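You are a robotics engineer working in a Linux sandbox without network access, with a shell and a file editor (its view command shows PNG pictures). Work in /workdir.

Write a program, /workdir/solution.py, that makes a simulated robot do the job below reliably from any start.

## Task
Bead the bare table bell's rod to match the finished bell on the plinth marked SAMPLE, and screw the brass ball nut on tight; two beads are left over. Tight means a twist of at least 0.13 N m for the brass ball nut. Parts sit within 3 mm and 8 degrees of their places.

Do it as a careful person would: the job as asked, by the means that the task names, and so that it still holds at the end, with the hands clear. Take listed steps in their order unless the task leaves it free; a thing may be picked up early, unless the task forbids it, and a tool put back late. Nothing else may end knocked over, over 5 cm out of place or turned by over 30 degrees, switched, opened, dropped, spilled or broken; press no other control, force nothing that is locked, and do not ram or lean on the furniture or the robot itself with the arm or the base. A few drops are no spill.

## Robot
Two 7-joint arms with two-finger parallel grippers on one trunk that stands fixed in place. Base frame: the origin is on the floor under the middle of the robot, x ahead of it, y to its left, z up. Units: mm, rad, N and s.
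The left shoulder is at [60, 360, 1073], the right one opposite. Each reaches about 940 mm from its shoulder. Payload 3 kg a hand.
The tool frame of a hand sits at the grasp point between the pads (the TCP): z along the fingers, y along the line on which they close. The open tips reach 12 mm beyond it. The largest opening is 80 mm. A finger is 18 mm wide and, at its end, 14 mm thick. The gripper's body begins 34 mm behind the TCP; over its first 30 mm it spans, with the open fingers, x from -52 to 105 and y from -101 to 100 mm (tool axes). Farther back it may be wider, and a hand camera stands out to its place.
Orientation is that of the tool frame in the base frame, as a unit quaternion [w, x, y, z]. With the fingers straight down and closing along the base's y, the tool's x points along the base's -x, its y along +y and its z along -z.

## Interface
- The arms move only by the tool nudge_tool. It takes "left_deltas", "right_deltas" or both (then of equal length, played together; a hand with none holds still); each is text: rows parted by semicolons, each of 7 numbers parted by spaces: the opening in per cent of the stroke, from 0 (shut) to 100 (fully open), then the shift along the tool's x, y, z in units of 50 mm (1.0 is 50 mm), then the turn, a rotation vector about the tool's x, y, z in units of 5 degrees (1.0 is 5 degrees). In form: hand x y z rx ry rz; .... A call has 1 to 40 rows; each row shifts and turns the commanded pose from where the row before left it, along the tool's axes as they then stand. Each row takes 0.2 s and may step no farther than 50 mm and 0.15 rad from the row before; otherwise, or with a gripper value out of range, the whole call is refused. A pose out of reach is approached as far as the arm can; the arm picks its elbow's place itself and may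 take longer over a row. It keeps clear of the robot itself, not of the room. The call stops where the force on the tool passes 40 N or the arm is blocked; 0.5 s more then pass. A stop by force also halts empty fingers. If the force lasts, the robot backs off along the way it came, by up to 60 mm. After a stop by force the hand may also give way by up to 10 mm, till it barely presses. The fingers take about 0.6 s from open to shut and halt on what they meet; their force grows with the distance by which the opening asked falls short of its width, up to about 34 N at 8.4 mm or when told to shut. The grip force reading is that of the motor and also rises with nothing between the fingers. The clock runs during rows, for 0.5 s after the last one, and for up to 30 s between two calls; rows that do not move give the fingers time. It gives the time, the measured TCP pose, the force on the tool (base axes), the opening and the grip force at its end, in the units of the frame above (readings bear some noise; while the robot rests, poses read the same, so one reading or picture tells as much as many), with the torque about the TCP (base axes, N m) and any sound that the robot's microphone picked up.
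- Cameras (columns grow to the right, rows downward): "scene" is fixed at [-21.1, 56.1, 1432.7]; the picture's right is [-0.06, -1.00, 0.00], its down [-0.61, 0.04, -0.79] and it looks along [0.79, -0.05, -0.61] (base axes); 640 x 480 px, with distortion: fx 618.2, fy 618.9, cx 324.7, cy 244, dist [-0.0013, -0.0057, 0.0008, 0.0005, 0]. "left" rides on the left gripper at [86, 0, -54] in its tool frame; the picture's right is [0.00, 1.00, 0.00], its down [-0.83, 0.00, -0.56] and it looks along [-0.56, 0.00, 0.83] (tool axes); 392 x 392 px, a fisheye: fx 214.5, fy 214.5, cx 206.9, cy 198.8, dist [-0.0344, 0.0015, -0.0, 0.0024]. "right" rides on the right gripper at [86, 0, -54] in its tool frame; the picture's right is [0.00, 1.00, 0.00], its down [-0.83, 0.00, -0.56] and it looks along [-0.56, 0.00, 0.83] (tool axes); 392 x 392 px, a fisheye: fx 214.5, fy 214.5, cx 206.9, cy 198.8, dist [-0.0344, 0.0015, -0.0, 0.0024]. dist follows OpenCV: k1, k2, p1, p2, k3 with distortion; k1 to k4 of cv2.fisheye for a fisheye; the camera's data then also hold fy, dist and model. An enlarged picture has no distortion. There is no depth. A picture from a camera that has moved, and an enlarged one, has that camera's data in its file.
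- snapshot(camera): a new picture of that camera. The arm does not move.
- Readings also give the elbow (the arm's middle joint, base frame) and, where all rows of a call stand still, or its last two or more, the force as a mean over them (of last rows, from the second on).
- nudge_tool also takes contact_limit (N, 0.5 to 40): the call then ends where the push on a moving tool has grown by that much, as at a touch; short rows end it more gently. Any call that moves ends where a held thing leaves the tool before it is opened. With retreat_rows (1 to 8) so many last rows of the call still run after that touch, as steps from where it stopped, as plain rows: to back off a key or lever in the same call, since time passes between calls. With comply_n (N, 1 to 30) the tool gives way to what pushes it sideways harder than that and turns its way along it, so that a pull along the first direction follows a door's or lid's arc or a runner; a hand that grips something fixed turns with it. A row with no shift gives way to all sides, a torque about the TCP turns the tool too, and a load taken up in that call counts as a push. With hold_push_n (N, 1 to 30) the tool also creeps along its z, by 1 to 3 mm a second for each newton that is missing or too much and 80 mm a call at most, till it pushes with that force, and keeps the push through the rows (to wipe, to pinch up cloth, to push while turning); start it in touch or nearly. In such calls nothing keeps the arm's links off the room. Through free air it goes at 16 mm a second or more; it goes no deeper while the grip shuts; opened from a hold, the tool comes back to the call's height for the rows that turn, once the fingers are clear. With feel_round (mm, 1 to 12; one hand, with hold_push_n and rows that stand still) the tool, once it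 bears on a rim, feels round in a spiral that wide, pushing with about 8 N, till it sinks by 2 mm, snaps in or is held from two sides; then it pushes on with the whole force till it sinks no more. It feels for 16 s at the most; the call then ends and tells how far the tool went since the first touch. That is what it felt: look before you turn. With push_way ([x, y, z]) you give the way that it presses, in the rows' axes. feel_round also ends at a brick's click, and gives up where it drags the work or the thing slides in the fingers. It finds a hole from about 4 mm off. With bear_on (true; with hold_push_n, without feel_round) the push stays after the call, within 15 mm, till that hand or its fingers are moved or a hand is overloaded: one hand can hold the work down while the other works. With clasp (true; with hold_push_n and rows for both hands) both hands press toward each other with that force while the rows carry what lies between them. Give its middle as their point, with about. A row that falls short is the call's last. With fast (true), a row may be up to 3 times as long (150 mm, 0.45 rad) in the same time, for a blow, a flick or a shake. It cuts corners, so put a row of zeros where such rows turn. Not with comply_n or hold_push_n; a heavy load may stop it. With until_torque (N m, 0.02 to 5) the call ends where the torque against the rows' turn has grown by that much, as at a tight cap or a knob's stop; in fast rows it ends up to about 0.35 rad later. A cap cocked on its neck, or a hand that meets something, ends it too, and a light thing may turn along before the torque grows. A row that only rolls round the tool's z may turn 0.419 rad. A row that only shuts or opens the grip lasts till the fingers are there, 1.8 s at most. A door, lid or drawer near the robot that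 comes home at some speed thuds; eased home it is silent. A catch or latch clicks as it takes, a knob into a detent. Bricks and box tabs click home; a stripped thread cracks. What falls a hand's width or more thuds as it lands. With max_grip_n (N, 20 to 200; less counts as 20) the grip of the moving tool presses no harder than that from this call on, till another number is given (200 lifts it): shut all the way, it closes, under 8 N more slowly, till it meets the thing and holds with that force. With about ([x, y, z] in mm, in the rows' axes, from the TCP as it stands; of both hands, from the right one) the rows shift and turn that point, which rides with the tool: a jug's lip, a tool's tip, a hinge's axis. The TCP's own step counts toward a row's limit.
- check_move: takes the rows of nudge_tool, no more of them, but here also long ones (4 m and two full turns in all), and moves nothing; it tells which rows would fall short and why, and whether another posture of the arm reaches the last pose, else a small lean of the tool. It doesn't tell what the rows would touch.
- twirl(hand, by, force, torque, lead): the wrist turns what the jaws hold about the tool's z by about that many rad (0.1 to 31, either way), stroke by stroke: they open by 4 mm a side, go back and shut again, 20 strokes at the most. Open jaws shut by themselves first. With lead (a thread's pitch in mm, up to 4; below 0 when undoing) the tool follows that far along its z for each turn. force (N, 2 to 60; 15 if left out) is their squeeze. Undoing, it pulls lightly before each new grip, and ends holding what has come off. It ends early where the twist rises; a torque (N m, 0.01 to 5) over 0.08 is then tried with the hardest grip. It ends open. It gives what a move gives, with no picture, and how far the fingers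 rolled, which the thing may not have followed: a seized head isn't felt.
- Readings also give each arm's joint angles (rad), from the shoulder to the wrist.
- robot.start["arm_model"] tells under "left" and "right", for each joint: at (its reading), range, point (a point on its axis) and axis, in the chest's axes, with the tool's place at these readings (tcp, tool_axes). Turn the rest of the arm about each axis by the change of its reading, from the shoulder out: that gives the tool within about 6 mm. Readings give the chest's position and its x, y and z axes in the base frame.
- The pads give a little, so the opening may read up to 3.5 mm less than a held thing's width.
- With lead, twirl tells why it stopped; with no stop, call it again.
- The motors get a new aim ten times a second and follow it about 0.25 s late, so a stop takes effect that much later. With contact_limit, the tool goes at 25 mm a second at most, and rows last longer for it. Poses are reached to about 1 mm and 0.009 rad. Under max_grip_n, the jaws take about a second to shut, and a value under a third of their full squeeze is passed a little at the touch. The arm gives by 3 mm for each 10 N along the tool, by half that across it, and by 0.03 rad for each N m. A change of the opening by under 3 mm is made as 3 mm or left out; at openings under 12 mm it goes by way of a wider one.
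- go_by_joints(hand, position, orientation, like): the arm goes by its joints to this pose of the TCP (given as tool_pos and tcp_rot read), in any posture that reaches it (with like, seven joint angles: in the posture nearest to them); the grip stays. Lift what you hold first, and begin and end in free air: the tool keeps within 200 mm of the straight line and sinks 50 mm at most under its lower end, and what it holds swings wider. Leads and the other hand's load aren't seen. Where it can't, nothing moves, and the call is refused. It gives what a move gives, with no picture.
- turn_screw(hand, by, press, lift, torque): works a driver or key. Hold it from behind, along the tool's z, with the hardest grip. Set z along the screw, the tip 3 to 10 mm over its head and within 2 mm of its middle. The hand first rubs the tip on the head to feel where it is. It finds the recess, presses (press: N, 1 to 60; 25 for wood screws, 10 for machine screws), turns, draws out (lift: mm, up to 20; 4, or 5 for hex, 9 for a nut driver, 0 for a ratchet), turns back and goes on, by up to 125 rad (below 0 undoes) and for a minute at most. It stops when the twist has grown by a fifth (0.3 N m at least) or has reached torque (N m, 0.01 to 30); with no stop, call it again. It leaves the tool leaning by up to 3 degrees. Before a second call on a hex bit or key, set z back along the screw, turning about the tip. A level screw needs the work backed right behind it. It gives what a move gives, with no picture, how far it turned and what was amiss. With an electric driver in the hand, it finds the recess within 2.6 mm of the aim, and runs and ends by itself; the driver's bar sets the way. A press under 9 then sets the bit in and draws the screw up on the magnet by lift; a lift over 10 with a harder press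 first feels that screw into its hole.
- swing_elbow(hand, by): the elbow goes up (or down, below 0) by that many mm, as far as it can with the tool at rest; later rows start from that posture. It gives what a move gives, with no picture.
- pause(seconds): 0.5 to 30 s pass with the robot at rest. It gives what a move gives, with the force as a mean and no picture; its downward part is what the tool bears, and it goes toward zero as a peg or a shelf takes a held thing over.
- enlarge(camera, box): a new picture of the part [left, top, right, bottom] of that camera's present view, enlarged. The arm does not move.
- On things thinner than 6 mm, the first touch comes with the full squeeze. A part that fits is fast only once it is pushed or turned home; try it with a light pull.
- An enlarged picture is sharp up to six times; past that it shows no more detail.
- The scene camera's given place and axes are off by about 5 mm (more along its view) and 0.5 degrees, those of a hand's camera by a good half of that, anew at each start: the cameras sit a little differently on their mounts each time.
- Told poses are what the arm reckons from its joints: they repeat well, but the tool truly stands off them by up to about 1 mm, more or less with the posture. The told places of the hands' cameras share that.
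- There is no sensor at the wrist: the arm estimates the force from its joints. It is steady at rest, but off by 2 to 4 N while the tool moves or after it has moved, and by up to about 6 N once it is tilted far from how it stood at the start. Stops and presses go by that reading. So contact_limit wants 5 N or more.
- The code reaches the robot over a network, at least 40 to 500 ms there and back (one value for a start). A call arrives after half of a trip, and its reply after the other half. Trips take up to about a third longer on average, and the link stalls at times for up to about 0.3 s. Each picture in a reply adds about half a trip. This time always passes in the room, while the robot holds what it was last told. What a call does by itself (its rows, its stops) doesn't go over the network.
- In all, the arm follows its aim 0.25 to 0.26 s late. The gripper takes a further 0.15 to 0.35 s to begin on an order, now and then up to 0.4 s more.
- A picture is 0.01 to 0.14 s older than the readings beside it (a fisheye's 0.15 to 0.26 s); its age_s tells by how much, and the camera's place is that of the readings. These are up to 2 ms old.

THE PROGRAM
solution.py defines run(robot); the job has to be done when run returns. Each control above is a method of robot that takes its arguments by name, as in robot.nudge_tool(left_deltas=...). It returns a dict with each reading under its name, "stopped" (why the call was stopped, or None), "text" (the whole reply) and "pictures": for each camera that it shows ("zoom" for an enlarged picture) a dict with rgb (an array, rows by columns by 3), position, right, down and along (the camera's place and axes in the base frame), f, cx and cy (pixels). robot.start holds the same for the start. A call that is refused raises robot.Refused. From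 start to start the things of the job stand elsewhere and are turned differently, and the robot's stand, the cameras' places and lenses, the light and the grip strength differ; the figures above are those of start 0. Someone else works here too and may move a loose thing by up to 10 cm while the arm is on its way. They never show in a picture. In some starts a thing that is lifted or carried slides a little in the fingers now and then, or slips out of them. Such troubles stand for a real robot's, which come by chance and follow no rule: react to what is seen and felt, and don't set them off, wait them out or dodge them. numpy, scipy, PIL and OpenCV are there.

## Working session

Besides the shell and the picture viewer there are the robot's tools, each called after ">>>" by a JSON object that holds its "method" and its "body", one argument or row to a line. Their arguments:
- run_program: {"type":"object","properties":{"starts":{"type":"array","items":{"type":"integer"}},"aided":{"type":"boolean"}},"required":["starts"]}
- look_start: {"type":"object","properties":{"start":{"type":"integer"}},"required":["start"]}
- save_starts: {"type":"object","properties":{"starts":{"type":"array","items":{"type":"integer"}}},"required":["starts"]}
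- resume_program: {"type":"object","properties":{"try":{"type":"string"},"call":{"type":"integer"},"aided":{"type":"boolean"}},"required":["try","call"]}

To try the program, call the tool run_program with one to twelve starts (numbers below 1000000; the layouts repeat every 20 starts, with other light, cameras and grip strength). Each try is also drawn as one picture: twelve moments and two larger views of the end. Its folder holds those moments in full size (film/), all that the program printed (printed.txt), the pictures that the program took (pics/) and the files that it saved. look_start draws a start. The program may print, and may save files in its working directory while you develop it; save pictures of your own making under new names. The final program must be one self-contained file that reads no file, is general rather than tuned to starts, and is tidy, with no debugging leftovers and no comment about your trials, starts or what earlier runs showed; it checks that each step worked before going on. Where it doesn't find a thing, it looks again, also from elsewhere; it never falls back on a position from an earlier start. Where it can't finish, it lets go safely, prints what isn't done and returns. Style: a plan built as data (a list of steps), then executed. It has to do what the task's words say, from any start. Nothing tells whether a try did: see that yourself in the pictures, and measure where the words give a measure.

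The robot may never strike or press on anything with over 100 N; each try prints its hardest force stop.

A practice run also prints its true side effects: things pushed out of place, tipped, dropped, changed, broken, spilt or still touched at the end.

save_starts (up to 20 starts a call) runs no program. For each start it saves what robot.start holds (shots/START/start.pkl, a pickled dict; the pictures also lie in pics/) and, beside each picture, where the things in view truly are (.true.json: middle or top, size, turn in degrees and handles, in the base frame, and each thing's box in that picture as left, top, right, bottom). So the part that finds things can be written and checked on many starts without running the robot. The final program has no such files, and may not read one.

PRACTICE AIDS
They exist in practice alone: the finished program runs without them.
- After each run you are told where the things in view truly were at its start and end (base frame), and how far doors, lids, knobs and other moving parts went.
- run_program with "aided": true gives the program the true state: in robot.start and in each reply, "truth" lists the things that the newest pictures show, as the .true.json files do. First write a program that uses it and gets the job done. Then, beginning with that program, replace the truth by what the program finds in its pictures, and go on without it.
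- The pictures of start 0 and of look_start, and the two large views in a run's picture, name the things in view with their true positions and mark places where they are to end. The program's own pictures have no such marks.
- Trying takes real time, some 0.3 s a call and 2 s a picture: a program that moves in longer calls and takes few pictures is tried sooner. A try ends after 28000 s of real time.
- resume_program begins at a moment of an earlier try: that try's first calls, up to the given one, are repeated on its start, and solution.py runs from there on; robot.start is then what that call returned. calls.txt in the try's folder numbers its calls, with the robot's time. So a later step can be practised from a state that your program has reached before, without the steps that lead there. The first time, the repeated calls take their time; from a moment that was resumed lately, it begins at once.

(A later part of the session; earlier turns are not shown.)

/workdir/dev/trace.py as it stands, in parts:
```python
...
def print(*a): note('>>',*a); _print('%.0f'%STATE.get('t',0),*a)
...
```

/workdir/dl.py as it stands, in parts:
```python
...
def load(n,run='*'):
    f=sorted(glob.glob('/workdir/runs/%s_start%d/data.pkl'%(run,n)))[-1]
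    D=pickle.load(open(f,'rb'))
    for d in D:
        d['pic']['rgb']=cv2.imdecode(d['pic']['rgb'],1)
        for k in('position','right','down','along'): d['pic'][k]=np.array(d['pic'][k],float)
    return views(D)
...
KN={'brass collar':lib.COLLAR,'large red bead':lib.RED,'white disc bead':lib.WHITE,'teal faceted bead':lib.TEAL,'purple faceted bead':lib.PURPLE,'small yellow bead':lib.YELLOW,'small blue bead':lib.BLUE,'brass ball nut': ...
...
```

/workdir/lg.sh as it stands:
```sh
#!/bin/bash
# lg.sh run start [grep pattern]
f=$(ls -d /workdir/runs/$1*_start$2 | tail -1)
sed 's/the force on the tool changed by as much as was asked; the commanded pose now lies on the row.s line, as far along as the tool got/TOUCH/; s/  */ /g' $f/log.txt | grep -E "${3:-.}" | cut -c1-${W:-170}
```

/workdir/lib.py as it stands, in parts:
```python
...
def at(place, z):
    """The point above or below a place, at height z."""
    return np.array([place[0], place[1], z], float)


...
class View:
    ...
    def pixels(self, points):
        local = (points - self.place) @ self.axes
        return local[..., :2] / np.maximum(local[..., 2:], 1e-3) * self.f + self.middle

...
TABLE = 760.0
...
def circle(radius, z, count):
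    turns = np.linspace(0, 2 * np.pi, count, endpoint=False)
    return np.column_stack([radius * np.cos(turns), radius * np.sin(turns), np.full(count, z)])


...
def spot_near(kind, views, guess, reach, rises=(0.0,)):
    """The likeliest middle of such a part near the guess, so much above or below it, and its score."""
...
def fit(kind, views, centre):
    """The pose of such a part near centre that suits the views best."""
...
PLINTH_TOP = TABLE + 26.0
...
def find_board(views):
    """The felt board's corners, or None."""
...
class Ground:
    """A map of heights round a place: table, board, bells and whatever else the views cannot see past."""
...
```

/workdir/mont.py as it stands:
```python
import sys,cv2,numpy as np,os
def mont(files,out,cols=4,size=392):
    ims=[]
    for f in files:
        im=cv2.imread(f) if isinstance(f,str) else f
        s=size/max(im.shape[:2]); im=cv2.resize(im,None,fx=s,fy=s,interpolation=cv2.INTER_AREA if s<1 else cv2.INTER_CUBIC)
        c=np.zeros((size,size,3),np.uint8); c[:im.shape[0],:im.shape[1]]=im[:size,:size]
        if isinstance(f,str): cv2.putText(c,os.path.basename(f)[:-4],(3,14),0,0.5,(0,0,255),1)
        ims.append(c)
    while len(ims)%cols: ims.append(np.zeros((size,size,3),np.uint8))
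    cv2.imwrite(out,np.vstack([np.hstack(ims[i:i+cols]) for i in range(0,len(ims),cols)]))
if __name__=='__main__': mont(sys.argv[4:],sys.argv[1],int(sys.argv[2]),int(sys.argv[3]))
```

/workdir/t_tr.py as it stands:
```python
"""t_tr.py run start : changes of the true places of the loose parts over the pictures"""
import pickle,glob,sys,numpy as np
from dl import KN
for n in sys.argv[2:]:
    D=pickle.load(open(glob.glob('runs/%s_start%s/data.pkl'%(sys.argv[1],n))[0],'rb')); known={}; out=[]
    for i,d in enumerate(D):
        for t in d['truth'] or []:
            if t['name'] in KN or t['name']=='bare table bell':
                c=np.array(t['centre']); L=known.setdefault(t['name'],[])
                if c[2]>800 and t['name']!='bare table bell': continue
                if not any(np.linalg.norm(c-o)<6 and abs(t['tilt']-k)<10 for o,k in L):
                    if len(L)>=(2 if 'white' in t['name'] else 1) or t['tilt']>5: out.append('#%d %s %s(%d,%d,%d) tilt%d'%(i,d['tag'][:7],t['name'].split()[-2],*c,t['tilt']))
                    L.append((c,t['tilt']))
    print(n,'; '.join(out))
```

>>> {"method": "run_program", "body": {
  "starts": [41,42,43,51,52,53],
  "aided": true
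}}

```text
start 41: the program ran to its end; ended at 1125 s after 830 calls; force stops 0; side effects: none; picture: runs/031_start41/film.png
truly, at the start (base frame, mm): bare table bell middle [545.0, -209.0, 835.0], turned -2.0 degrees; brass collar middle [582.0, 65.0, 765.0], turned -33.0 degrees; large red bead middle [676.0, 56.0, 771.0], turned -41.0 degrees; white disc bead middle [478.0, 75.0, 765.0], turned 37.0 degrees; teal faceted bead middle [712.0, -77.0, 770.0], turned -78.0 degrees; white disc bead middle [653.0, -137.0, 773.0], turned -34.0 degrees; small yellow bead middle [521.0, -55.0, 775.0], turned -90.0 degrees; brass ball nut middle [474.0, -85.0, 770.0], turned 40.0 degrees; finished sample bell middle [598.0, -351.0, 868.0], turned -93.0 degrees; sample plinth middle [598.0, -351.0, 773.0], turned -93.0 degrees; small blue bead middle [521.0, -109.0, 775.0], turned -90.0 degrees; trinket dish middle [755.0, -245.0, 772.0], turned -90.0 degrees; purple faceted bead middle [575.0, -1.0, 778.0], turned -90.0 degrees; gift tag middle [780.0, -362.0, 760.0], turned 0.0 degrees; green bead board middle [575.0, -55.0, 764.0], turned -90.0 degrees; trinket dish middle [755.0, -125.0, 772.0], turned -90.0 degrees
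truly, at the end (base frame, mm): bare table bell middle [546.0, -207.0, 835.0], turned -2.0 degrees; brass collar middle [547.0, -207.0, 821.0], turned -161.0 degrees; large red bead middle [547.0, -208.0, 837.0], turned 11.0 degrees; white disc bead middle [547.0, -207.0, 853.0], turned 113.0 degrees; teal faceted bead middle [547.0, -208.0, 868.0], turned -119.0 degrees; white disc bead middle [546.0, -208.0, 883.0], turned 46.0 degrees; small yellow bead middle [546.0, -208.0, 895.0], turned -4.0 degrees; brass ball nut middle [519.0, -240.0, 771.0], turned 164.0 degrees; finished sample bell middle [598.0, -351.0, 868.0], turned -93.0 degrees; sample plinth middle [598.0, -351.0, 773.0], turned -93.0 degrees
truly, parts that move: kitchen scale tare button slides from 0 (shut) to 2 (open) mm: -0 at the start, -0 to -0 on the way, -0 at the end
63 The sample has, from the bottom: brass collar, red bead, white disc, teal bead, white disc, yellow bead
377 thread bead 4: something is in the way to the teal bead
418 thread bead 4: the teal bead does not show in the fingers
918 start the nut: the right hand was stopped: stopped in row 5 (right hand): the held thing left the tool; the commanded pose is now the measured one
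990 start the nut: something is in the way to the ball nut
1022 start the nut: something is in the way to the ball nut
1053 start the nut: something is in the way to the ball nut
1085 start the nut: something is in the way to the ball nut
1117 start the nut: something is in the way to the ball nut
1125 Not done: start the nut; run the nut down; tighten the nut; compare the bell with the sample

start 42: the program ran to its end; ended at 1353 s after 905 calls; force stops 0; side effects: none; picture: runs/031_start42/film.png
truly, at the start (base frame, mm): bare table bell middle [424.0, -172.0, 835.0], turned -15.0 degrees; brass collar middle [537.0, -193.0, 765.0], turned 180.0 degrees; large red bead middle [508.0, 149.0, 771.0], turned -26.0 degrees; white disc bead middle [379.0, 126.0, 765.0], turned 150.0 degrees; teal faceted bead middle [586.0, 28.0, 770.0], turned -127.0 degrees; white disc bead middle [564.0, -61.0, 773.0], turned 15.0 degrees; small yellow bead middle [429.0, 8.0, 775.0], turned -91.0 degrees; brass ball nut middle [460.0, 175.0, 770.0], turned -128.0 degrees; finished sample bell middle [500.0, -285.0, 868.0], turned -93.0 degrees; kitchen scale middle [730.0, 80.0, 769.0], turned -90.0 degrees; kitchen scale tare button middle [644.0, 25.0, 779.0], slid to -0.0 (shut 0.0, open 2.0); cleaner start key middle [855.0, 264.0, 796.0], slid to -0.0 (shut 0.0, open 2.0); bangle middle [810.0, 215.0, 762.0], turned -90.0 degrees; sample plinth middle [500.0, -285.0, 773.0], turned -93.0 degrees; gift tag middle [680.0, -312.0, 760.0], turned 0.0 degrees; brass ring middle [795.0, 285.0, 762.0], turned -90.0 degrees
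truly, at the end (base frame, mm): bare table bell middle [424.0, -170.0, 835.0], turned -24.0 degrees; brass collar middle [424.0, -170.0, 821.0], turned 78.0 degrees; large red bead middle [423.0, -169.0, 837.0], turned 48.0 degrees; white disc bead middle [423.0, -169.0, 883.0], turned -133.0 degrees; teal faceted bead middle [423.0, -169.0, 868.0], turned 17.0 degrees; white disc bead middle [423.0, -169.0, 853.0], turned 109.0 degrees; small yellow bead middle [423.0, -169.0, 895.0], turned 137.0 degrees; brass ball nut middle [424.0, -170.0, 913.0], turned 68.0 degrees; finished sample bell middle [500.0, -285.0, 868.0], turned -93.0 degrees; sample plinth middle [500.0, -285.0, 773.0], turned -93.0 degrees; magnifying glass middle [695.0, -750.0, 959.0], turned -86.0 degrees
truly, parts that move: kitchen scale tare button slides from 0 (shut) to 2 (open) mm: -0 at the start, -0 to -0 on the way, -0 at the end; cleaner start key slides from 0 (shut) to 2 (open) mm: -0 at the start, -0 to -0 on the way, -0 at the end; cleaner lid turns from 0 (shut) to 105 (open) degrees: -0 at the start, -0 to -0 on the way, -0 at the end; dial turns from 0 (shut) to 355 (open) degrees: 0 at the start, 0 to 0 on the way, 0 at the end; ink pad lid turns from 0 (shut) to 180 (open) degrees: 180 at the start, 180 to 180 on the way, 180 at the end
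72 The sample has, from the bottom: brass collar, red bead, white disc, teal bead, white disc, yellow bead
1353 The bell is beaded and its nut is tight.

start 43: the program ran to its end; ended at 1464 s after 950 calls; force stops 0; side effects: none; picture: runs/031_start43/film.png
truly, at the start (base frame, mm): bare table bell middle [618.0, -58.0, 835.0], turned -80.0 degrees; brass collar middle [492.0, -73.0, 765.0], turned 139.0 degrees; large red bead middle [708.0, 145.0, 772.0], turned -16.0 degrees; white disc bead middle [593.0, 266.0, 765.0], turned -86.0 degrees; teal faceted bead middle [625.0, 109.0, 778.0], turned -159.0 degrees; white disc bead middle [637.0, 65.0, 773.0], turned -94.0 degrees; small yellow bead middle [493.0, -13.0, 767.0], turned 28.0 degrees; brass ball nut middle [732.0, 85.0, 770.0], turned -53.0 degrees; finished sample bell middle [561.0, -178.0, 868.0], turned -79.0 degrees; purple faceted bead middle [591.0, 176.0, 778.0], turned -94.0 degrees; green bead board middle [587.0, 122.0, 764.0], turned -94.0 degrees; sample plinth middle [561.0, -178.0, 773.0], turned -79.0 degrees; small blue bead middle [530.0, 72.0, 775.0], turned -94.0 degrees; kitchen scale tare button middle [744.0, 125.0, 779.0], slid to -0.0 (shut 0.0, open 2.0); kitchen scale middle [830.0, 180.0, 769.0], turned -90.0 degrees; gift tag middle [780.0, -212.0, 760.0], turned 0.0 degrees
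truly, at the end (base frame, mm): bare table bell middle [621.0, -59.0, 835.0], turned -107.0 degrees; brass collar middle [621.0, -59.0, 821.0], turned 25.0 degrees; large red bead middle [621.0, -59.0, 837.0], turned 2.0 degrees; white disc bead middle [621.0, -59.0, 883.0], turned -23.0 degrees; teal faceted bead middle [621.0, -60.0, 868.0], turned -93.0 degrees; white disc bead middle [621.0, -60.0, 853.0], turned -101.0 degrees; small yellow bead middle [621.0, -59.0, 895.0], turned 97.0 degrees; brass ball nut middle [621.0, -59.0, 913.0], turned 55.0 degrees; finished sample bell middle [561.0, -178.0, 868.0], turned -79.0 degrees
truly, parts that move: kitchen scale tare button slides from 0 (shut) to 2 (open) mm: -0 at the start, -0 to -0 on the way, -0 at the end
81 The sample has, from the bottom: brass collar, red bead, white disc, teal bead, white disc, yellow bead
586 thread bead 5: the white disc is no longer where it was
951 start the nut: something is in the way to the ball nut
988 start the nut: something is in the way to the ball nut
1464 The bell is beaded and its nut is tight.

start 51: the program ran to its end; ended at 1631 s after 898 calls; force stops 0; side effects: none; picture: runs/031_start51/film.png
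truly, at the start (base frame, mm): bare table bell middle [650.0, -73.0, 835.0], turned -73.0 degrees; brass collar middle [559.0, 44.0, 765.0], turned -128.0 degrees; large red bead middle [781.0, 217.0, 771.0], turned 49.0 degrees; white disc bead middle [621.0, 149.0, 773.0], turned -90.0 degrees; teal faceted bead middle [786.0, 121.0, 770.0], turned -68.0 degrees; white disc bead middle [763.0, 25.0, 769.0], turned -99.0 degrees; small yellow bead middle [621.0, 95.0, 775.0], turned -90.0 degrees; brass ball nut middle [685.0, 19.0, 778.0], turned 119.0 degrees; finished sample bell middle [624.0, -194.0, 868.0], turned -92.0 degrees; sample plinth middle [624.0, -194.0, 773.0], turned -92.0 degrees; small blue bead middle [621.0, 41.0, 775.0], turned -90.0 degrees; green bead board middle [675.0, 95.0, 764.0], turned -90.0 degrees; trinket dish middle [855.0, -95.0, 772.0], turned -90.0 degrees; purple faceted bead middle [675.0, 149.0, 778.0], turned -90.0 degrees; gift tag middle [880.0, -212.0, 760.0], turned 0.0 degrees; trinket dish middle [855.0, 25.0, 772.0], turned -90.0 degrees
truly, at the end (base frame, mm): bare table bell middle [652.0, -72.0, 835.0], turned -90.0 degrees; brass collar middle [653.0, -73.0, 821.0], turned 92.0 degrees; large red bead middle [653.0, -73.0, 837.0], turned 38.0 degrees; white disc bead middle [653.0, -73.0, 853.0], turned 3.0 degrees; teal faceted bead middle [653.0, -73.0, 868.0], turned 3.0 degrees; white disc bead middle [653.0, -73.0, 883.0], turned 27.0 degrees; small yellow bead middle [653.0, -72.0, 895.0], turned -15.0 degrees; brass ball nut middle [652.0, -72.0, 913.0], turned -85.0 degrees
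truly, parts that move: kitchen scale tare button slides from 0 (shut) to 2 (open) mm: -0 at the start, -0 to -0 on the way, -0 at the end
90 The sample has, from the bottom: brass collar, red bead, white disc, teal bead, white disc, yellow bead
166 thread bead 1: the brass collar is no longer where it was
1631 The bell is beaded and its nut is tight.

start 52: the program ran to its end; ended at 1270 s after 850 calls; force stops 0; side effects: none; picture: runs/031_start52/film.png
truly, at the start (base frame, mm): bare table bell middle [736.0, -161.0, 835.0], turned -79.0 degrees; brass collar middle [622.0, 148.0, 765.0], turned 21.0 degrees; large red bead middle [712.0, 129.0, 771.0], turned 140.0 degrees; white disc bead middle [568.0, 66.0, 765.0], turned 173.0 degrees; teal faceted bead middle [777.0, 11.0, 770.0], turned 171.0 degrees; white disc bead middle [763.0, -62.0, 770.0], turned 126.0 degrees; small yellow bead middle [621.0, -5.0, 775.0], turned -90.0 degrees; brass ball nut middle [645.0, -214.0, 770.0], turned 26.0 degrees; finished sample bell middle [665.0, -299.0, 868.0], turned -99.0 degrees; sample plinth middle [665.0, -299.0, 773.0], turned -99.0 degrees; small blue bead middle [621.0, -59.0, 775.0], turned -90.0 degrees; purple faceted bead middle [675.0, 49.0, 778.0], turned -90.0 degrees; green bead board middle [675.0, -5.0, 764.0], turned -90.0 degrees; trinket dish middle [855.0, -195.0, 772.0], turned -90.0 degrees; gift tag middle [880.0, -312.0, 760.0], turned 0.0 degrees; trinket dish middle [855.0, -75.0, 772.0], turned -90.0 degrees
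truly, at the end (base frame, mm): bare table bell middle [738.0, -161.0, 835.0], turned -134.0 degrees; brass collar middle [738.0, -161.0, 821.0], turned 49.0 degrees; large red bead middle [738.0, -161.0, 837.0], turned 84.0 degrees; white disc bead middle [738.0, -161.0, 853.0], turned -156.0 degrees; teal faceted bead middle [738.0, -161.0, 868.0], turned -160.0 degrees; white disc bead middle [738.0, -161.0, 883.0], turned -62.0 degrees; small yellow bead middle [738.0, -161.0, 895.0], turned -52.0 degrees; brass ball nut middle [738.0, -161.0, 913.0], turned 94.0 degrees; finished sample bell middle [665.0, -299.0, 868.0], turned -99.0 degrees
truly, parts that move: kitchen scale tare button slides from 0 (shut) to 2 (open) mm: -0 at the start, -0 to -0 on the way, -0 at the end
76 The sample has, from the bottom: brass collar, red bead, white disc, teal bead, white disc, yellow bead
1270 The bell is beaded and its nut is tight.

start 53: the program ran to its end; ended at 1578 s after 989 calls; force stops 0; side effects: none; picture: runs/031_start53/film.png
truly, at the start (base frame, mm): bare table bell middle [526.0, -7.0, 835.0], turned -19.0 degrees; brass collar middle [608.0, 56.0, 770.0], turned -90.0 degrees; large red bead middle [554.0, 321.0, 771.0], turned 4.0 degrees; white disc bead middle [646.0, 254.0, 765.0], turned -82.0 degrees; teal faceted bead middle [612.0, 147.0, 778.0], turned -90.0 degrees; white disc bead middle [640.0, 95.0, 773.0], turned -135.0 degrees; small yellow bead middle [463.0, 111.0, 769.0], turned 63.0 degrees; brass ball nut middle [626.0, -34.0, 770.0], turned -170.0 degrees; finished sample bell middle [595.0, -130.0, 868.0], turned -104.0 degrees; purple faceted bead middle [575.0, 199.0, 778.0], turned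 -90.0 degrees; small blue bead middle [521.0, 91.0, 775.0], turned -90.0 degrees; sample plinth middle [595.0, -130.0, 773.0], turned -104.0 degrees; green bead board middle [575.0, 145.0, 764.0], turned -90.0 degrees; kitchen scale tare button middle [744.0, 175.0, 779.0], slid to -0.0 (shut 0.0, open 2.0)
truly, at the end (base frame, mm): bare table bell middle [526.0, -8.0, 835.0], turned -31.0 degrees; brass collar middle [526.0, -9.0, 821.0], turned 55.0 degrees; large red bead middle [525.0, -9.0, 837.0], turned -6.0 degrees; white disc bead middle [525.0, -9.0, 883.0], turned -27.0 degrees; teal faceted bead middle [525.0, -9.0, 868.0], turned -2.0 degrees; white disc bead middle [525.0, -9.0, 853.0], turned -43.0 degrees; small yellow bead middle [525.0, -9.0, 895.0], turned -19.0 degrees; brass ball nut middle [526.0, -8.0, 913.0], turned -164.0 degrees; magnifying glass middle [795.0, -600.0, 959.0], turned -86.0 degrees
truly, parts that move: kitchen scale tare button slides from 0 (shut) to 2 (open) mm: -0 at the start, -0 to -0 on the way, -0 at the end
102 The sample has, from the bottom: brass collar, red bead, white disc, teal bead, white disc, yellow bead
1578 The bell is beaded and its nut is tight.
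```

```bash
cd /workdir && python3 t_tr.py 031 41 42 43 51 52 53; W=200 ./lg.sh 031 41 | awk '/thread bead 4/{p=1} /thread bead 5/{p=0} /== start the nut/{p=1} p' | grep -v 'bell_peaks\|sight_parts' | head -90
```

```text
41 #0 place_c faceted(712,-77,770) tilt90; #103 look_at faceted(557,-67,779) tilt90; #115 look_at faceted(533,-14,779) tilt90; #127 look_at faceted(575,-92,778) tilt0; #181 look_at ball(519,-240,771) tilt68
42 #0 place_c faceted(586,28,770) tilt90; #42 look_at brass(482,-32,773) tilt0; #99 look_at faceted(503,-36,779) tilt90; #111 look_at faceted(521,-32,778) tilt0
43 #0 place_c red(708,145,772) tilt169; #54 look_at red(549,142,779) tilt180; #111 pick disc(520,280,765) tilt0; #138 look_at disc(549,131,773) tilt0; #194 look_at ball(549,131,778) tilt0
51 #0 place_c disc(763,25,769) tilt48; #30 pick brass(568,73,765) tilt0; #81 look_at red(666,73,779) tilt0; #123 look_at faceted(666,74,778) tilt0; #150 look_at disc(668,69,773) tilt0
52 #0 place_c disc(763,-62,770) tilt55; #60 look_at red(674,-13,779) tilt0; #102 look_at faceted(676,-13,778) tilt0; #125 pick yellow(627,-9,775) tilt0; #125 pick faceted(681,45,778) tilt0; #125 pick blue(627,-63,775) tilt0; #129 look_at disc(693,-22,773) tilt0
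53 #0 place_c brass(608,56,770) tilt30; #0 place_c yellow(463,111,769) tilt119; #42 look_at brass(545,144,773) tilt0; #72 look_at red(532,163,779) tilt0; #129 look_at disc(533,163,773) tilt0; #156 look_at yellow(596,122,777) tilt90; #168 look_at yellow(587,132,775) tilt180; #195 look_at ball(583,104,778) tilt0
 338.8 #75 == thread bead 4
 353.6 #81 fit <look_at teal bead c[713.21 -77.56 770.07] a[0.99 0.16 0.02] lean89 e0.56 h0.04 
 353.6 #81 first_in_reach <pick [-18.11, right, P([711.21 -76.07 773.5 ] y-37 t0), 28.60] 
 360.7 #81 joints right [1.033, 0.501, -0.812, 1.63, 0.386, 1.185, 0.866] -> [-0.457, -0.606, -0.005, 2.627, 0.0, 1.119, -0.464] [380.5, -519.5, 1079.6]
 374.1 #82 refine <pick teal bead c[713.15 -77.83 770.38] a[0.99 0.16 0.02] lean89 e0.64 h0.17 
 376.8 #82 STOP nudge_tool stopped in row 10 (right hand): TOUCH [710.9, -75.9, 782.8] [380.5, 520.1, 1079.1] [-0.2, -0.1, 1.7] [-0.6, -1.8, 0.8]
 376.8 #82 >> thread bead 4: something is in the way to the teal bead
 390.3 #86 joints right [-0.335, 0.513, 0.853, 1.634, -0.412, 1.187, -0.578] -> [-0.468, -0.606, 0.003, 2.625, 0.003, 1.122, -0.464] [379.9, -519.9, 1080.6]
 397.5 #88 fit <look_at teal bead c[711.19 -76.08 769.82] a[0.99 0.16 0.03] lean88 e0.62 h0.04 
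 397.5 #88 first_in_reach <pick [-15.56, right, P([712.18 -78.38 773.5 ] y114 t0), 32.30] 
 410.7 #89 refine <pick teal bead c[710.69 -76.18 770.39] a[0.99 0.16 0.03] lean88 e0.52 h0.00 
 415.3 #90 refine <pick teal bead c[711.06 -76.27 770.39] a[0.99 0.16 0.03] lean88 e0.38 h0.00 
 415.3 #90 refine <pick teal bead c[711.18 -76.09 770.29] a[0.99 0.16 0.03] lean88 e0.36 h0.00 
 416.6 #90 shut right 19.8 30.9 [712.54 -78.4 773.93]
 417.9 #91 >> thread bead 4: the teal bead does not show in the fingers
 450.0 #97 fit <look_at teal bead c[710.22 -72.99 770.2 ] a[0.93 0.35 0.05] lean87 e0.61 h0.04 
 450.0 #97 first_in_reach <pick [-15.16, right, P([710.22 -72.99 776.46] y106 t0), 27.00] 
 465.6 #98 refine <pick teal bead c[710.65 -74.05 770.46] a[0.93 0.35 0.05] lean87 e0.57 h0.00 
 473.2 #99 refine <pick teal bead c[710.58 -73.52 770.46] a[0.93 0.35 0.05] lean87 e0.49 h0.00 
 473.2 #99 refine <pick teal bead c[710.22 -72.99 770.06] a[0.93 0.35 0.05] lean87 e0.48 h0.00 
 474.4 #99 shut right 19.8 31.4 [710.66 -73.07 776.58]
 475.8 #100 in_fingers <pick teal bead c[-0.26 0.03 6.52] a[-0.07 -1. -0.04] lean88 e0.42 h0.00 
 493.1 #103 first_in_reach <stand_up P([574.04 -83.46 785.05] y-47 t-20) 
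 522.3 #109 fit <look_at teal bead c[558.51 -67.17 778.72] a[-0.7 -0.71 0.01] lean89 e0.72 h0.04 
 522.3 #109 first_in_reach <pick [3.61, right, P([559.37 -66.3 783.42] y45 t-15), 26.60] 
 538.3 #110 refine <pick teal bead c[558.22 -66.94 778.35] a[-0.7 -0.71 0.01] lean89 e0.70 h0.25 
 546.0 #111 refine <pick teal bead c[557.97 -67.14 778.35] a[-0.7 -0.71 0.01] lean89 e0.81 h-0.32 
 546.0 #111 refine <pick teal bead c[558.5 -67.16 778.22] a[-0.7 -0.71 0.01] lean89 e0.58 h-0.35 
 547.3 #111 shut right 19.8 30.4 [559.89 -66.27 782.83]
 548.7 #112 in_fingers <pick teal bead c[1.71 0.01 4.28] a[ 0.96 0.01 -0.27] lean74 e0.67 h-0.32 
 565.9 #115 first_in_reach <stand_up P([522.4 -2.65 784.35] y142 t45) 
 597.5 #121 fit <look_at teal bead c[533.44 -14.14 779.35] a[-0.74 0.67 0. ] lean90 e0.75 h0.03 
 597.5 #121 first_in_reach <pick [6.52, right, P([528.96 -10.1 784.35] y138 t45), 26.60] 
 614.4 #122 refine <pick teal bead c[533.55 -13.55 778.31] a[-0.74 0.67 0. ] lean90 e0.76 h0.00 
 619.9 #123 refine <pick teal bead c[533.43 -13.67 778.31] a[-0.74 0.67 0. ] lean90 e0.72 h0.00 
 619.9 #123 refine <pick teal bead c[533.44 -14.14 780.69] a[-0.74 0.67 0. ] lean90 e0.81 h0.00 
 621.1 #123 shut right 20.0 31.0 [528.59 -10.23 784.44]
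 622.5 #124 in_fingers <pick teal bead c[ 1.7 -0.2 7. ] a[-0.71 -0. -0.71] lean45 e0.92 h0.00 
 639.3 #127 first_in_reach <stand_up P([575.37 -94.53 787.21] y-48 t-20) 
 668.3 #133 fit <look_at teal bead c[575.45 -92.56 778.35] a[-0.03 0.04 1. ] lean3 e0.84 h0.29 
 668.3 #133 first_in_reach <pick [14.08, right, P([575.45 -92.56 781.5 ] y125 t0), 30.60] 
 681.4 #134 refine <pick teal bead c[575.21 -91.96 778. ] a[-0. 0. 1.] lean0 e0.67 h0.26 
 689.2 #135 refine <pick teal bead c[575.25 -92.08 778. ] a[-0. 0. 1.] lean0 e0.65 h0.24 
 689.2 #135 refine <pick teal bead c[575.45 -92.55 778.33] a[-0. 0. 1.] lean0 e0.67 h0.24 
 690.3 #135 shut right 20.2 31.0 [574.71 -91.91 781.55]
 691.6 #136 in_fingers <pick teal bead c[1.21 0. 3.22] a[ 0. 0. -1.] lean0 e0.69 h0.23 
 706.2 #139 refine <find_rod rod c[ 546.31 -207.74 910.76] a[0. 0. 1.] lean0 e0.85 h0.00 
 706.2 #139 find_rod <sight_rod [ 546.31 -207.74 910.76] 
 706.2 #139 in_fingers <offer teal bead c[1.22 0. 3.05] a[ 0. 0. -1.] lean0 e0.80 h0.23 
 709.9 #139 offer <thread 5.36 (16.2s)
 714.2 #140 bell_scores <thread [0.89] 
 726.1 #142 refine <on_rod teal bead c[ 547.35 -207.66 867.49] a[0. 0. 1.] lean0 e0.58 h0.17 
 877.9 #172 == start the nut
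 892.9 #178 fit <look_at ball nut c[474.83 -85. 768.47] a[ 0. -0. 1.] lean0 e0.89 h0.00 
 892.9 #178 first_in_reach <pick [13.84, right, P([474.83 -85. 773.5 ] y-4 t0), 31.90] 
 906.2 #179 refine <pick ball nut c[474.55 -84.87 769. ] a[ 0. -0. 1.] lean0 e0.92 h0.00 
 913.8 #180 refine <pick ball nut c[474.83 -84.8 769. ] a[0. 0. 1.] lean0 e0.94 h0.00 
 913.8 #180 refine <pick ball nut c[474.83 -84.99 769.01] a[-0. -0. 1.] lean0 e0.84 h0.00 
 915.0 #180 shut right 20.5 30.6 [474.65 -85.67 773.31]
 916.4 #181 in_fingers <pick ball nut c[-0.13 -0.04 4.2 ] a[ 0. 0. -1.] lean1 e0.96 h0.00 
 917.9 #181 STOP nudge_tool stopped in row 5 (right hand): the held thing left the tool; the commanded pose is now the measured one [474.1, -85.7, 870.8] [380.7, 520.1, 1079.0] [-0.7, -0.4, -0.4] [1.5
 917.9 #181 >> start the nut: the right hand was stopped: stopped in row 5 (right hand): the held thing left the tool; the commanded pose is now the measured one
 953.4 #195 find_bells <read_overview [[ 547.74 -207.82 759.99], [ 599.45 -351.86 786. ]] 
 972.9 #201 fit <look_at brass collar c[ 519.33 -241.67 772.07] a[-0.2 -0.3 0.93] lean21 e0.59 h-0.05 
 972.9 #201 fit <look_at yellow bead c[ 518.73 -242.23 771.2 ] a[ 0.81 -0.58 0.12] lean83 e0.36 h-0.03 
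 972.9 #201 fit <look_at ball nut c[ 519.72 -240.95 769.98] a[-0. -0. 1.] lean0 e0.77 h0.00 
 972.9 #201 first_in_reach <pick [-44.48, right, P([ 515.46 -240.92 776.39] y180 t30), 27.90] 
 989.7 #201 STOP nudge_tool stopped in row 35 (right hand): TOUCH [512.9, -240.0, 813.3] [380.5, 520.3, 1079.0] [-1.8, -0.3, 0.5] [0.2, -1.0, 0.7]
 989.7 #201 >> start the nut: something is in the way to the ball nut
1005.4 #207 fit <look_at ball nut c[ 519.85 -240.88 770.62] a[-0. -0. 1.] lean0 e0.77 h0.00 
1005.4 #207 first_in_reach <pick [-50.93, right, P([ 515.58 -240.84 776.39] y180 t30), 27.90] 
1021.6 #207 STOP nudge_tool stopped in row 35 (right hand): TOUCH [512.9, -239.6, 812.4] [380.4, 520.3, 1079.1] [-0.7, -0.7, 1.7] [0.8, -1.3, 0.3]
1021.6 #207 >> start the nut: something is in the way to the ball nut
1037.4 #213 fit <look_at ball nut c[ 520.02 -240.92 770.68] a[-0. -0. 1.] lean0 e0.77 h0.00 
1037.4 #213 first_in_reach <pick [-53.59, right, P([ 517.94 -240.9 777.61] y180 t30), 27.90] 
1053.1 #213 STOP nudge_tool stopped in row 33 (right hand): TOUCH [518.8, -240.4, 819.4] [380.5, 520.2, 1079.1] [-1.7, -0.6, 1.4] [0.3, -1.0, 0.6]
1053.1 #213 >> start the nut: something is in the way to the ball nut
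1068.9 #219 fit <look_at ball nut c[ 519.86 -240.85 770.24] a[-0. -0. 1.] lean0 e0.77 h0.00 
1068.9 #219 first_in_reach <pick [-56.18, right, P([ 512.7 -240.79 776.39] y180 t30), 27.90] 
1085.1 #219 STOP nudge_tool stopped in row 35 (right hand): TOUCH [513.6, -240.9, 814.1] [380.5, 520.2, 1079.1] [-1.8, -0.8, 0.6] [-0.8, -1.1, -0.6]
1085.1 #219 >> start the nut: something is in the way to the ball nut
1100.8 #225 fit <look_at ball nut c[ 519.93 -240.84 770.61] a[ 0. -0. 1.] lean0 e0.77 h0.00 
1100.8 #225 first_in_reach <pick [-59.13, right, P([ 518.55 -240.83 776.39] y180 t30), 27.90] 
1116.7 #225 STOP nudge_tool stopped in row 33 (right hand): TOUCH [518.8, -240.7, 819.3] [380.5, 520.2, 1079.1] [-0.6, -1.3, 0.6] [0.2, -1.4, 0.1]
1116.7 #225 >> start the nut: something is in the way to the ball nut
1116.7 #225 == take the hands away
1125.2 #225 >> Not done: start the nut; run the nut down; tighten the nut; compare the bell with the sample
```

```bash
cd /workdir && cat > t_show.py <<'E'
"""t_show.py run start idx... : montage of pictures with truth"""
import sys
from dl import *
from mont import mont
D=load(int(sys.argv[2]),sys.argv[1]); ims=[]
for i in sys.argv[3:]:
    im=D[int(i)]['v'].rgb[...,::-1].copy(); cv2.putText(im,i+' '+D[int(i)]['tag'],(3,14),0,0.5,(0,0,255),1); ims.append(im)
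mont(ims,'v/m.png',4,392)
E
python3 t_show.py 031 41 75 76 77 79 89 90 195 197 199 196 198 200
```

```text
(no output)
```

View /workdir/v/m.png

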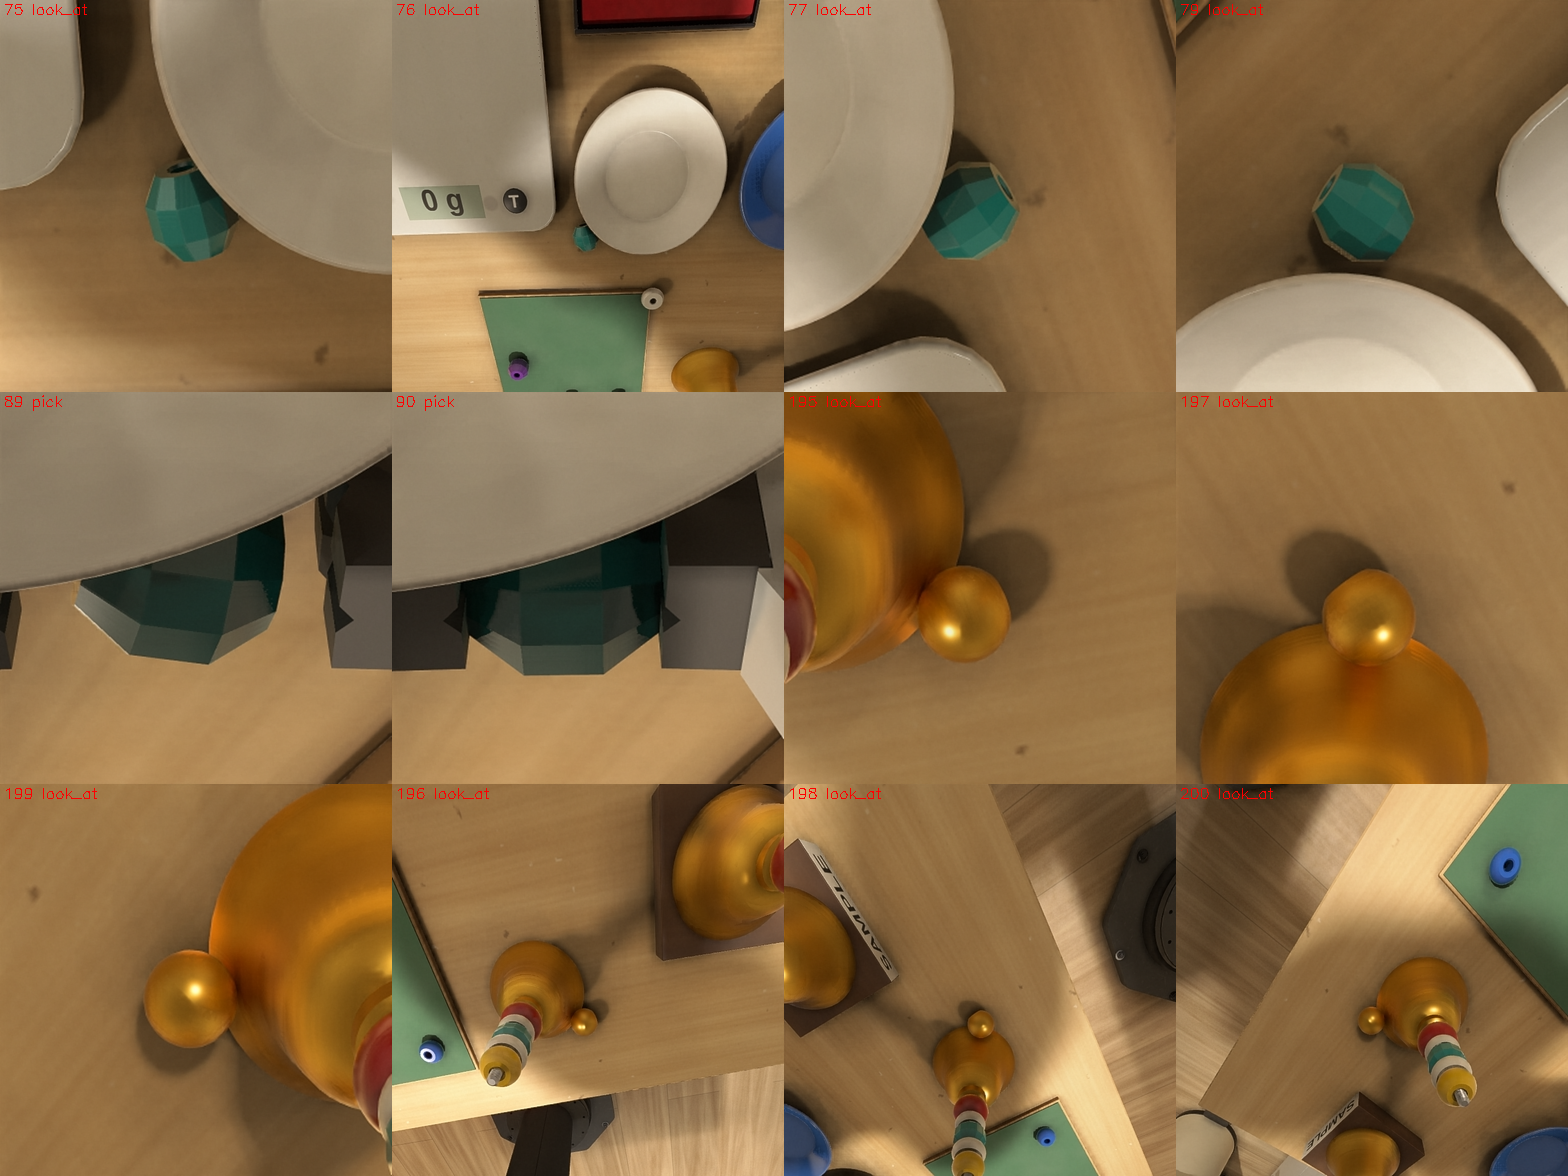

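```bash
cd /workdir && for s in 42 43 51 52 53; do echo "--- $s"; W=150 ./lg.sh 031 $s 'first_in|STOP|>>|PRESS|SOUND' | grep -v 'sample has' | sed 's/first_in_reach//; s/nudge_tool stopped in//'; ./lg.sh 031 $s joints | wc -l; done
```

```text
--- 42
 123.6 #36  <pick [-12.96, right, P([ 537.8 -192.65 775.42] y34 t15), 32.00] (5.5s)
 169.6 #42  <stand_up P([482.43 -32.22 783.48] y203 t15) 
 199.9 #48  <pick [12.69, right, P([482.5 -31.21 781.5 ] y-22 t0), 32.00] 
 280.0 #63  <pick [14.34, right, P([507.47 149.42 774. ] y-11 t0), 35.40] 
 355.7 #78  <pick [12.69, right, P([564.3 -60.36 781.5 ] y-29 t0), 31.00] 
 449.1 #93  <pick [-2.21, right, P([587.6 27.75 776.86] y141 t35), 26.60] 
 493.5 #99  <stand_up P([487.73 -27.67 783.85] y-38 t-20) 
 523.7 #105  <pick [7.55, right, P([501.62 -34.74 783.85] y-31 t-20), 30.60] 
 570.4 #111  <stand_up P([518.05 -30.17 784.35] y21 t45) 
 606.5 #117  <pick [14.19, right, P([520.65 -31.39 781.5 ] y186 t0), 30.60] 
 805.2 #161  <pick [12.69, right, P([379.37 126.04 773.5 ] y-3 t0), 31.00] 
 900.7 #182  <pick [13.44, right, P([429.39 8.49 781.5 ] y195 t0), 28.60] (1.5s)
 975.1 #197  <pick [13.89, right, P([459.95 175.15 773.5 ] y-7 t0), 31.90] 
1019.9 #203 STOP  row 7 (right hand): TOUCH [423.4, -171.4, 921.5] [380.4, 521.5, 1077.4] [0.2, -1.8, -0.1] [-0.3, 1.6, 0.1]
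1189.8 #213  <hold_bell [P([ 433.13 -146.85 1015. ] y70 t77), P([ 433.13 -146.85 811. ] y70 t77), P([ 425.95 -166.58 811. ] y70 t77)] 
1353.3 #220 >> The bell is beaded and its nut is tight.
8
--- 43
 114.3 #30  <pick [12.46, right, P([493. -72.8 773.5] y161 t0), 32.00] 
 210.6 #48  <pick [4.76, left, P([705.02 144.39 774.88] y4 t0), 35.40] 
 252.4 #54  <stand_up P([549.21 140.79 783.07] y-189 t12) 
 302.6 #60  <pick [14.34, right, P([549.54 141.71 782. ] y196 t0), 35.40] 
 381.7 #75  <pick [12.54, right, P([637.95 64.41 781.5 ] y51 t0), 31.00] 
 463.7 #90  <pick [14.19, right, P([626.13 108.45 781.5 ] y-20 t0), 30.60] 
 563.8 #111  <pick [4.69, left, P([592.76 265.8 773.5 ] y-160 t0), 31.00] 
 585.6 #112 >> thread bead 5: the white disc is no longer where it was
 668.5 #132  <pick [4.69, left, P([519.4 279.46 773.5 ] y-160 t0), 31.00] 
 704.9 #138  <stand_up P([549.43 131.22 781.51] y50 t-0) 
 748.2 #144  <pick [12.69, right, P([549.6 130.85 781.5 ] y195 t0), 31.00] 
 833.5 #159  <pick [13.44, right, P([493.52 -12.81 773.5 ] y-21 t0), 28.60] (1.6s)
 933.2 #174  <pick [-34.48, left, P([731.9 83.43 775.42] y-77 t-15), 31.90] 
 951.0 #175 STOP  row 7 (left hand): TOUCH [379.2, -520.0, 1082.0] [732.9, 84.9, 792.4] [0.2, 1.4, 0.2] [0.5, 1.0, 2.0]
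 951.0 #175 >> start the nut: something is in the way to the ball nut
 969.8 #181  <pick [-24.74, left, P([731.38 84.83 773.5 ] y-97 t0), 27.90] 
 988.4 #182 STOP  row 9 (left hand): TOUCH [379.3, -520.0, 1082.0] [732.4, 85.3, 784.2] [-1.2, 2.0, 0.5] [0.1, 0.2, 1.0]
 988.4 #182 >> start the nut: something is in the way to the ball nut
1006.9 #188  <pick [-0.03, left, P([731.38 82.28 777.5 ] y-90 t0), 31.90] 
1051.8 #194  <stand_up P([550.86 132.78 784.67] y50 t-0) 
1094.7 #200  <pick [13.89, right, P([550.36 131.3 781.5 ] y195 t0), 31.90] 
1143.5 #206 STOP  row 8 (right hand): TOUCH [617.6, -57.6, 920.7] [380.8, 520.8, 1078.6] [0.6, 1.5, 1.3] [0.5, 0.5, -0.8]
1304.7 #216  <hold_bell [P([ 620.83 -35.31 1015. ] y90 t77), P([620.83 -35.31 811. ] y90 t77), P([620.83 -56.31 811. ] y90 t77)] 
1464.2 #223 >> The bell is beaded and its nut is tight.
13
--- 51
 139.8 #30  <pick [12.67, right, P([560.02 44.03 773.5 ] y181 t0), 32.00] (1.6s)
 166.1 #31 >> thread bead 1: the brass collar is no longer where it was
 266.2 #57  <pick [12.69, right, P([568.71 73.34 773.5 ] y190 t0), 32.00] 
 388.4 #75  <pick [6.34, left, P([780.83 216.98 774. ] y49 t0), 35.40] 
 437.6 #81  <stand_up P([666.12 74.03 782.47] y-190 t0) 
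 493.9 #87  <pick [14.34, right, P([667.15 73.02 782. ] y185 t0), 35.40] 
 585.7 #102  <pick [12.69, right, P([621.95 148.97 781.5 ] y-18 t0), 31.00] 
 689.8 #117  <pick [6.19, left, P([785.8 121.09 773.5 ] y-168 t0), 30.60] 
 744.1 #123  <stand_up P([667.14 74.19 781.53] y20 t0) 
 787.5 #129  <pick [14.19, right, P([667.22 73.94 781.5 ] y186 t0), 30.60] 
 906.3 #144  <pick [-6.04, left, P([766.14 24.94 775.85] y-179 t20), 31.00] 
 964.6 #150  <stand_up P([666.35 64.19 784.35] y49 t45) 
1008.2 #156  <pick [12.60, right, P([668.93 68.95 781.5 ] y140 t0), 31.00] 
1114.2 #171  <pick [13.44, right, P([621.83 95.1 781.5 ] y-21 t0), 28.60] 
1211.6 #186  <pick [13.77, right, P([685.87 18.97 781.5 ] y31 t0), 31.90] 
1267.7 #192 STOP  row 8 (right hand): TOUCH [650.0, -74.0, 920.7] [382.2, 521.0, 1080.5] [-2.5, 0.4, 0.7] [-0.8, -0.1, 0.6]
1452.5 #202  <hold_bell [P([ 653.54 -48.6 1015. ] y85 t77), P([653.54 -48.6 811. ] y85 t77), P([651.71 -69.52 811. ] y85 t77)] 
1631.1 #209 >> The bell is beaded and its nut is tight.
13
--- 52
 127.0 #36  <pick [12.69, right, P([620.99 149.84 773.5 ] y-18 t0), 32.00] 
 240.1 #54  <pick [6.34, left, P([711.75 128.74 774. ] y40 t0), 35.40] 
 280.8 #60  <stand_up P([672.92 -13.25 782.06] y-196 t-0) 
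 328.2 #66  <pick [14.34, right, P([672.85 -11.97 782. ] y180 t0), 35.40] 
 400.1 #81  <pick [12.69, right, P([566.97 66.35 773.5 ] y-20 t0), 31.00] 
 487.3 #96  <pick [-7.94, left, P([774.65 10.9 775.42] y-176 t15), 30.60] (5.8s)
 536.9 #102  <stand_up P([674.39 -12.52 783.4 ] y44 t15) 
 573.5 #108  <pick [14.19, right, P([674.66 -11.92 781.5 ] y180 t0), 30.60] 
 656.2 #123  <pick [-36.22, right, P([762.48 -60.86 777.51] y38 t0), 30.40] 
 699.5 #129  <stand_up P([694.96 -18.73 786.68] y134 t-20) 
 731.0 #135  <pick [12.69, right, P([691.81 -21.3 781.5 ] y-32 t0), 31.00] 
 808.0 #150  <pick [13.44, right, P([623.52 -9.85 781.5 ] y-28 t0), 28.60] 
 855.3 #156 STOP  row 5 (right hand): TOUCH [736.4, -160.0, 912.8] [379.2, 519.0, 1077.8] [1.1, -0.1, 0.1] [-2.0, -1.2, -0.4]
 884.3 #165  <pick [11.46, right, P([ 645.09 -213.16 773.5 ] y67 t0), 31.90] 
1096.9 #181  <hold_bell [P([ 737.29 -136.36 1015. ] y90 t77), P([ 737.29 -136.36 811. ] y90 t77), P([ 737.29 -157.36 811. ] y90 t77)] 
1270.0 #188 >> The bell is beaded and its nut is tight.
9
--- 53
 157.4 #36  <pick [4.42, right, P([607.64 52.51 775.85] y91 t20), 32.00] 
 201.8 #42  <stand_up P([543.14 144.02 784.38] y151 t44) 
 238.9 #48  <pick [12.69, right, P([544.16 143.91 781.5 ] y-14 t0), 32.00] 
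 343.8 #66  <pick [6.34, left, P([554.45 322.1 774. ] y56 t0), 35.40] 
 386.2 #72  <stand_up P([531.73 164.38 781.56] y-187 t0) 
 438.5 #78  <pick [14.34, right, P([531.85 162.9 782. ] y198 t0), 35.40] 
 515.2 #93  <pick [12.69, right, P([639.61 94.84 781.5 ] y-22 t0), 31.00] 
 599.4 #108  <pick [14.19, right, P([611.58 146.77 781.5 ] y-17 t0), 30.60] 
 686.0 #123  <pick [4.63, left, P([645.82 255.31 773.5 ] y-130 t0), 31.00] 
 737.4 #129  <stand_up P([532.54 164.06 781.54] y53 t-0) 
 781.9 #135  <pick [12.69, right, P([531.94 162.54 781.5 ] y198 t0), 31.00] 
 861.5 #150  <pick [-1.95, right, P([461.83 113.45 773.5 ] y105 t0), 24.60] 
 909.7 #156  <stand_up P([587.49 131.42 784.35] y-32 t45) 
 943.2 #162  <pick [6.00, right, P([597.34 119.7 783.85] y129 t-20), 28.60] 
 988.8 #168  <stand_up P([587.61 131.25 784.35] y-32 t45) 
1021.9 #174  <pick [13.44, right, P([586.55 131.87 781.5 ] y193 t0), 28.60] 
1094.3 #189  <pick [-0.37, right, P([627.08 -33.67 775.42] y30 t15), 31.90] (4.3s)
1139.9 #195  <stand_up P([581.11 103.27 784.45] y207 t15) 
1171.3 #201  <pick [13.83, right, P([582.99 104.39 781.5 ] y12 t0), 31.90] 
1217.6 #207 STOP  row 8 (right hand): TOUCH [525.0, -7.7, 921.1] [379.9, 519.1, 1079.2] [0.2, -1.2, 0.9] [1.6, -1.6, -1.2]
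1396.5 #217  <hold_bell [P([ 500.6 -1.04 1015. ] y-195 t77), P([500.6 -1.04 811. ] y-195 t77), P([520.88 -6.47 811. ] y-195 t77)] 
1578.3 #224 >> The bell is beaded and its nut is tight.
12
```

```bash
cd /workdir && cat > t_g.py <<'E'
"""t_g.py run start idx(kind look start) ... : ground map with true clutter"""
import sys
from dl import *
from lib import *
from mont import mont
ims=[]
for spec in sys.argv[1:]:
    run,n,i=spec.split(':'); D=load(int(n),run); i=int(i)
    close=[d['v'] for d in D[i:i+6:2]]; wide=[d['v'] for d in D[i+1:i+6:2]]
    T={(t['name'],tuple(t['centre'])):t for d in D[:i+6] for t in d['truth']}; g=lambda nm:[t for t in T.values() if t['name']==nm][-1]
    mid=D[i]['v']; cand=[t for t in D[i]['truth'] if t['name'] in KN and t['centre'][2]<800]
    t=min(cand,key=lambda t:np.linalg.norm(mid.pixels(np.array(t['centre'],float))-196)); k=KN[t['name']]
    p=fit(k,close,spot_near(k,close,at(t['centre'],TABLE+k.foot),18.,np.arange(0,25,3.))[0])
    board=find_board([d['v'] for d in D if d['tag']=='survey'][:8])
    G=Ground(p.centre,200.,board,(at(g('bare table bell')['centre'],TABLE),at(g('finished sample bell')['centre'],PLINTH_TOP)),wide,[p])
    H=G.heights[150:251,150:251]; im=cv2.applyColorMap(np.clip((H-760)*9,0,255).astype(np.uint8),cv2.COLORMAP_JET); im=cv2.resize(im,None,fx=5,fy=5,interpolation=cv2.INTER_NEAREST)
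    px=lambda q:tuple(int(v) for v in((np.array(q[:2])-p.centre[:2]+50.5)*5)[::-1])
    cv2.circle(im,px(p.centre),int(k.radius*5),(255,255,255),1); cv2.line(im,px(p.centre-10*p.axis),px(p.centre+10*p.axis),(255,255,255),1)
    for t in T.values():
        if t['name']=='trinket dish': cv2.circle(im,px(t['centre']),int(t['size'][0]*2.5),(255,255,255),1)
        if t['name'] in('kitchen scale','green bead board'): cv2.polylines(im,[np.array([px(q) for q in cv2.boxPoints((tuple(t['centre'][:2]),tuple(t['size'][:2]),t['yaw']))])],True,(255,255,255),1)
    cv2.putText(im,spec,(3,14),0,0.5,(255,255,255),1); ims+= [im,wide[0].rgb[...,::-1]]
print(g('trinket dish'),g('kitchen scale'))
mont(ims,'v/m.png',4,450)
E
python3 t_g.py 031:41:75 031:43:168 031:52:117 031:52:90 031:42:87 031:51:138
```

```text
{'name': 'trinket dish', 'centre': [855.0, 25.0, 772.0], 'size': [110.0, 110.0, 24.0], 'yaw': -90.0, 'tilt': 0, 'foot_top_z': [760.0, 784.0]} {'name': 'kitchen scale', 'centre': [930.0, 180.0, 769.0], 'size': [170.0, 220.0, 18.0], 'yaw': -90.0, 'tilt': 0, 'foot_top_z': [760.0, 778.0]}
```

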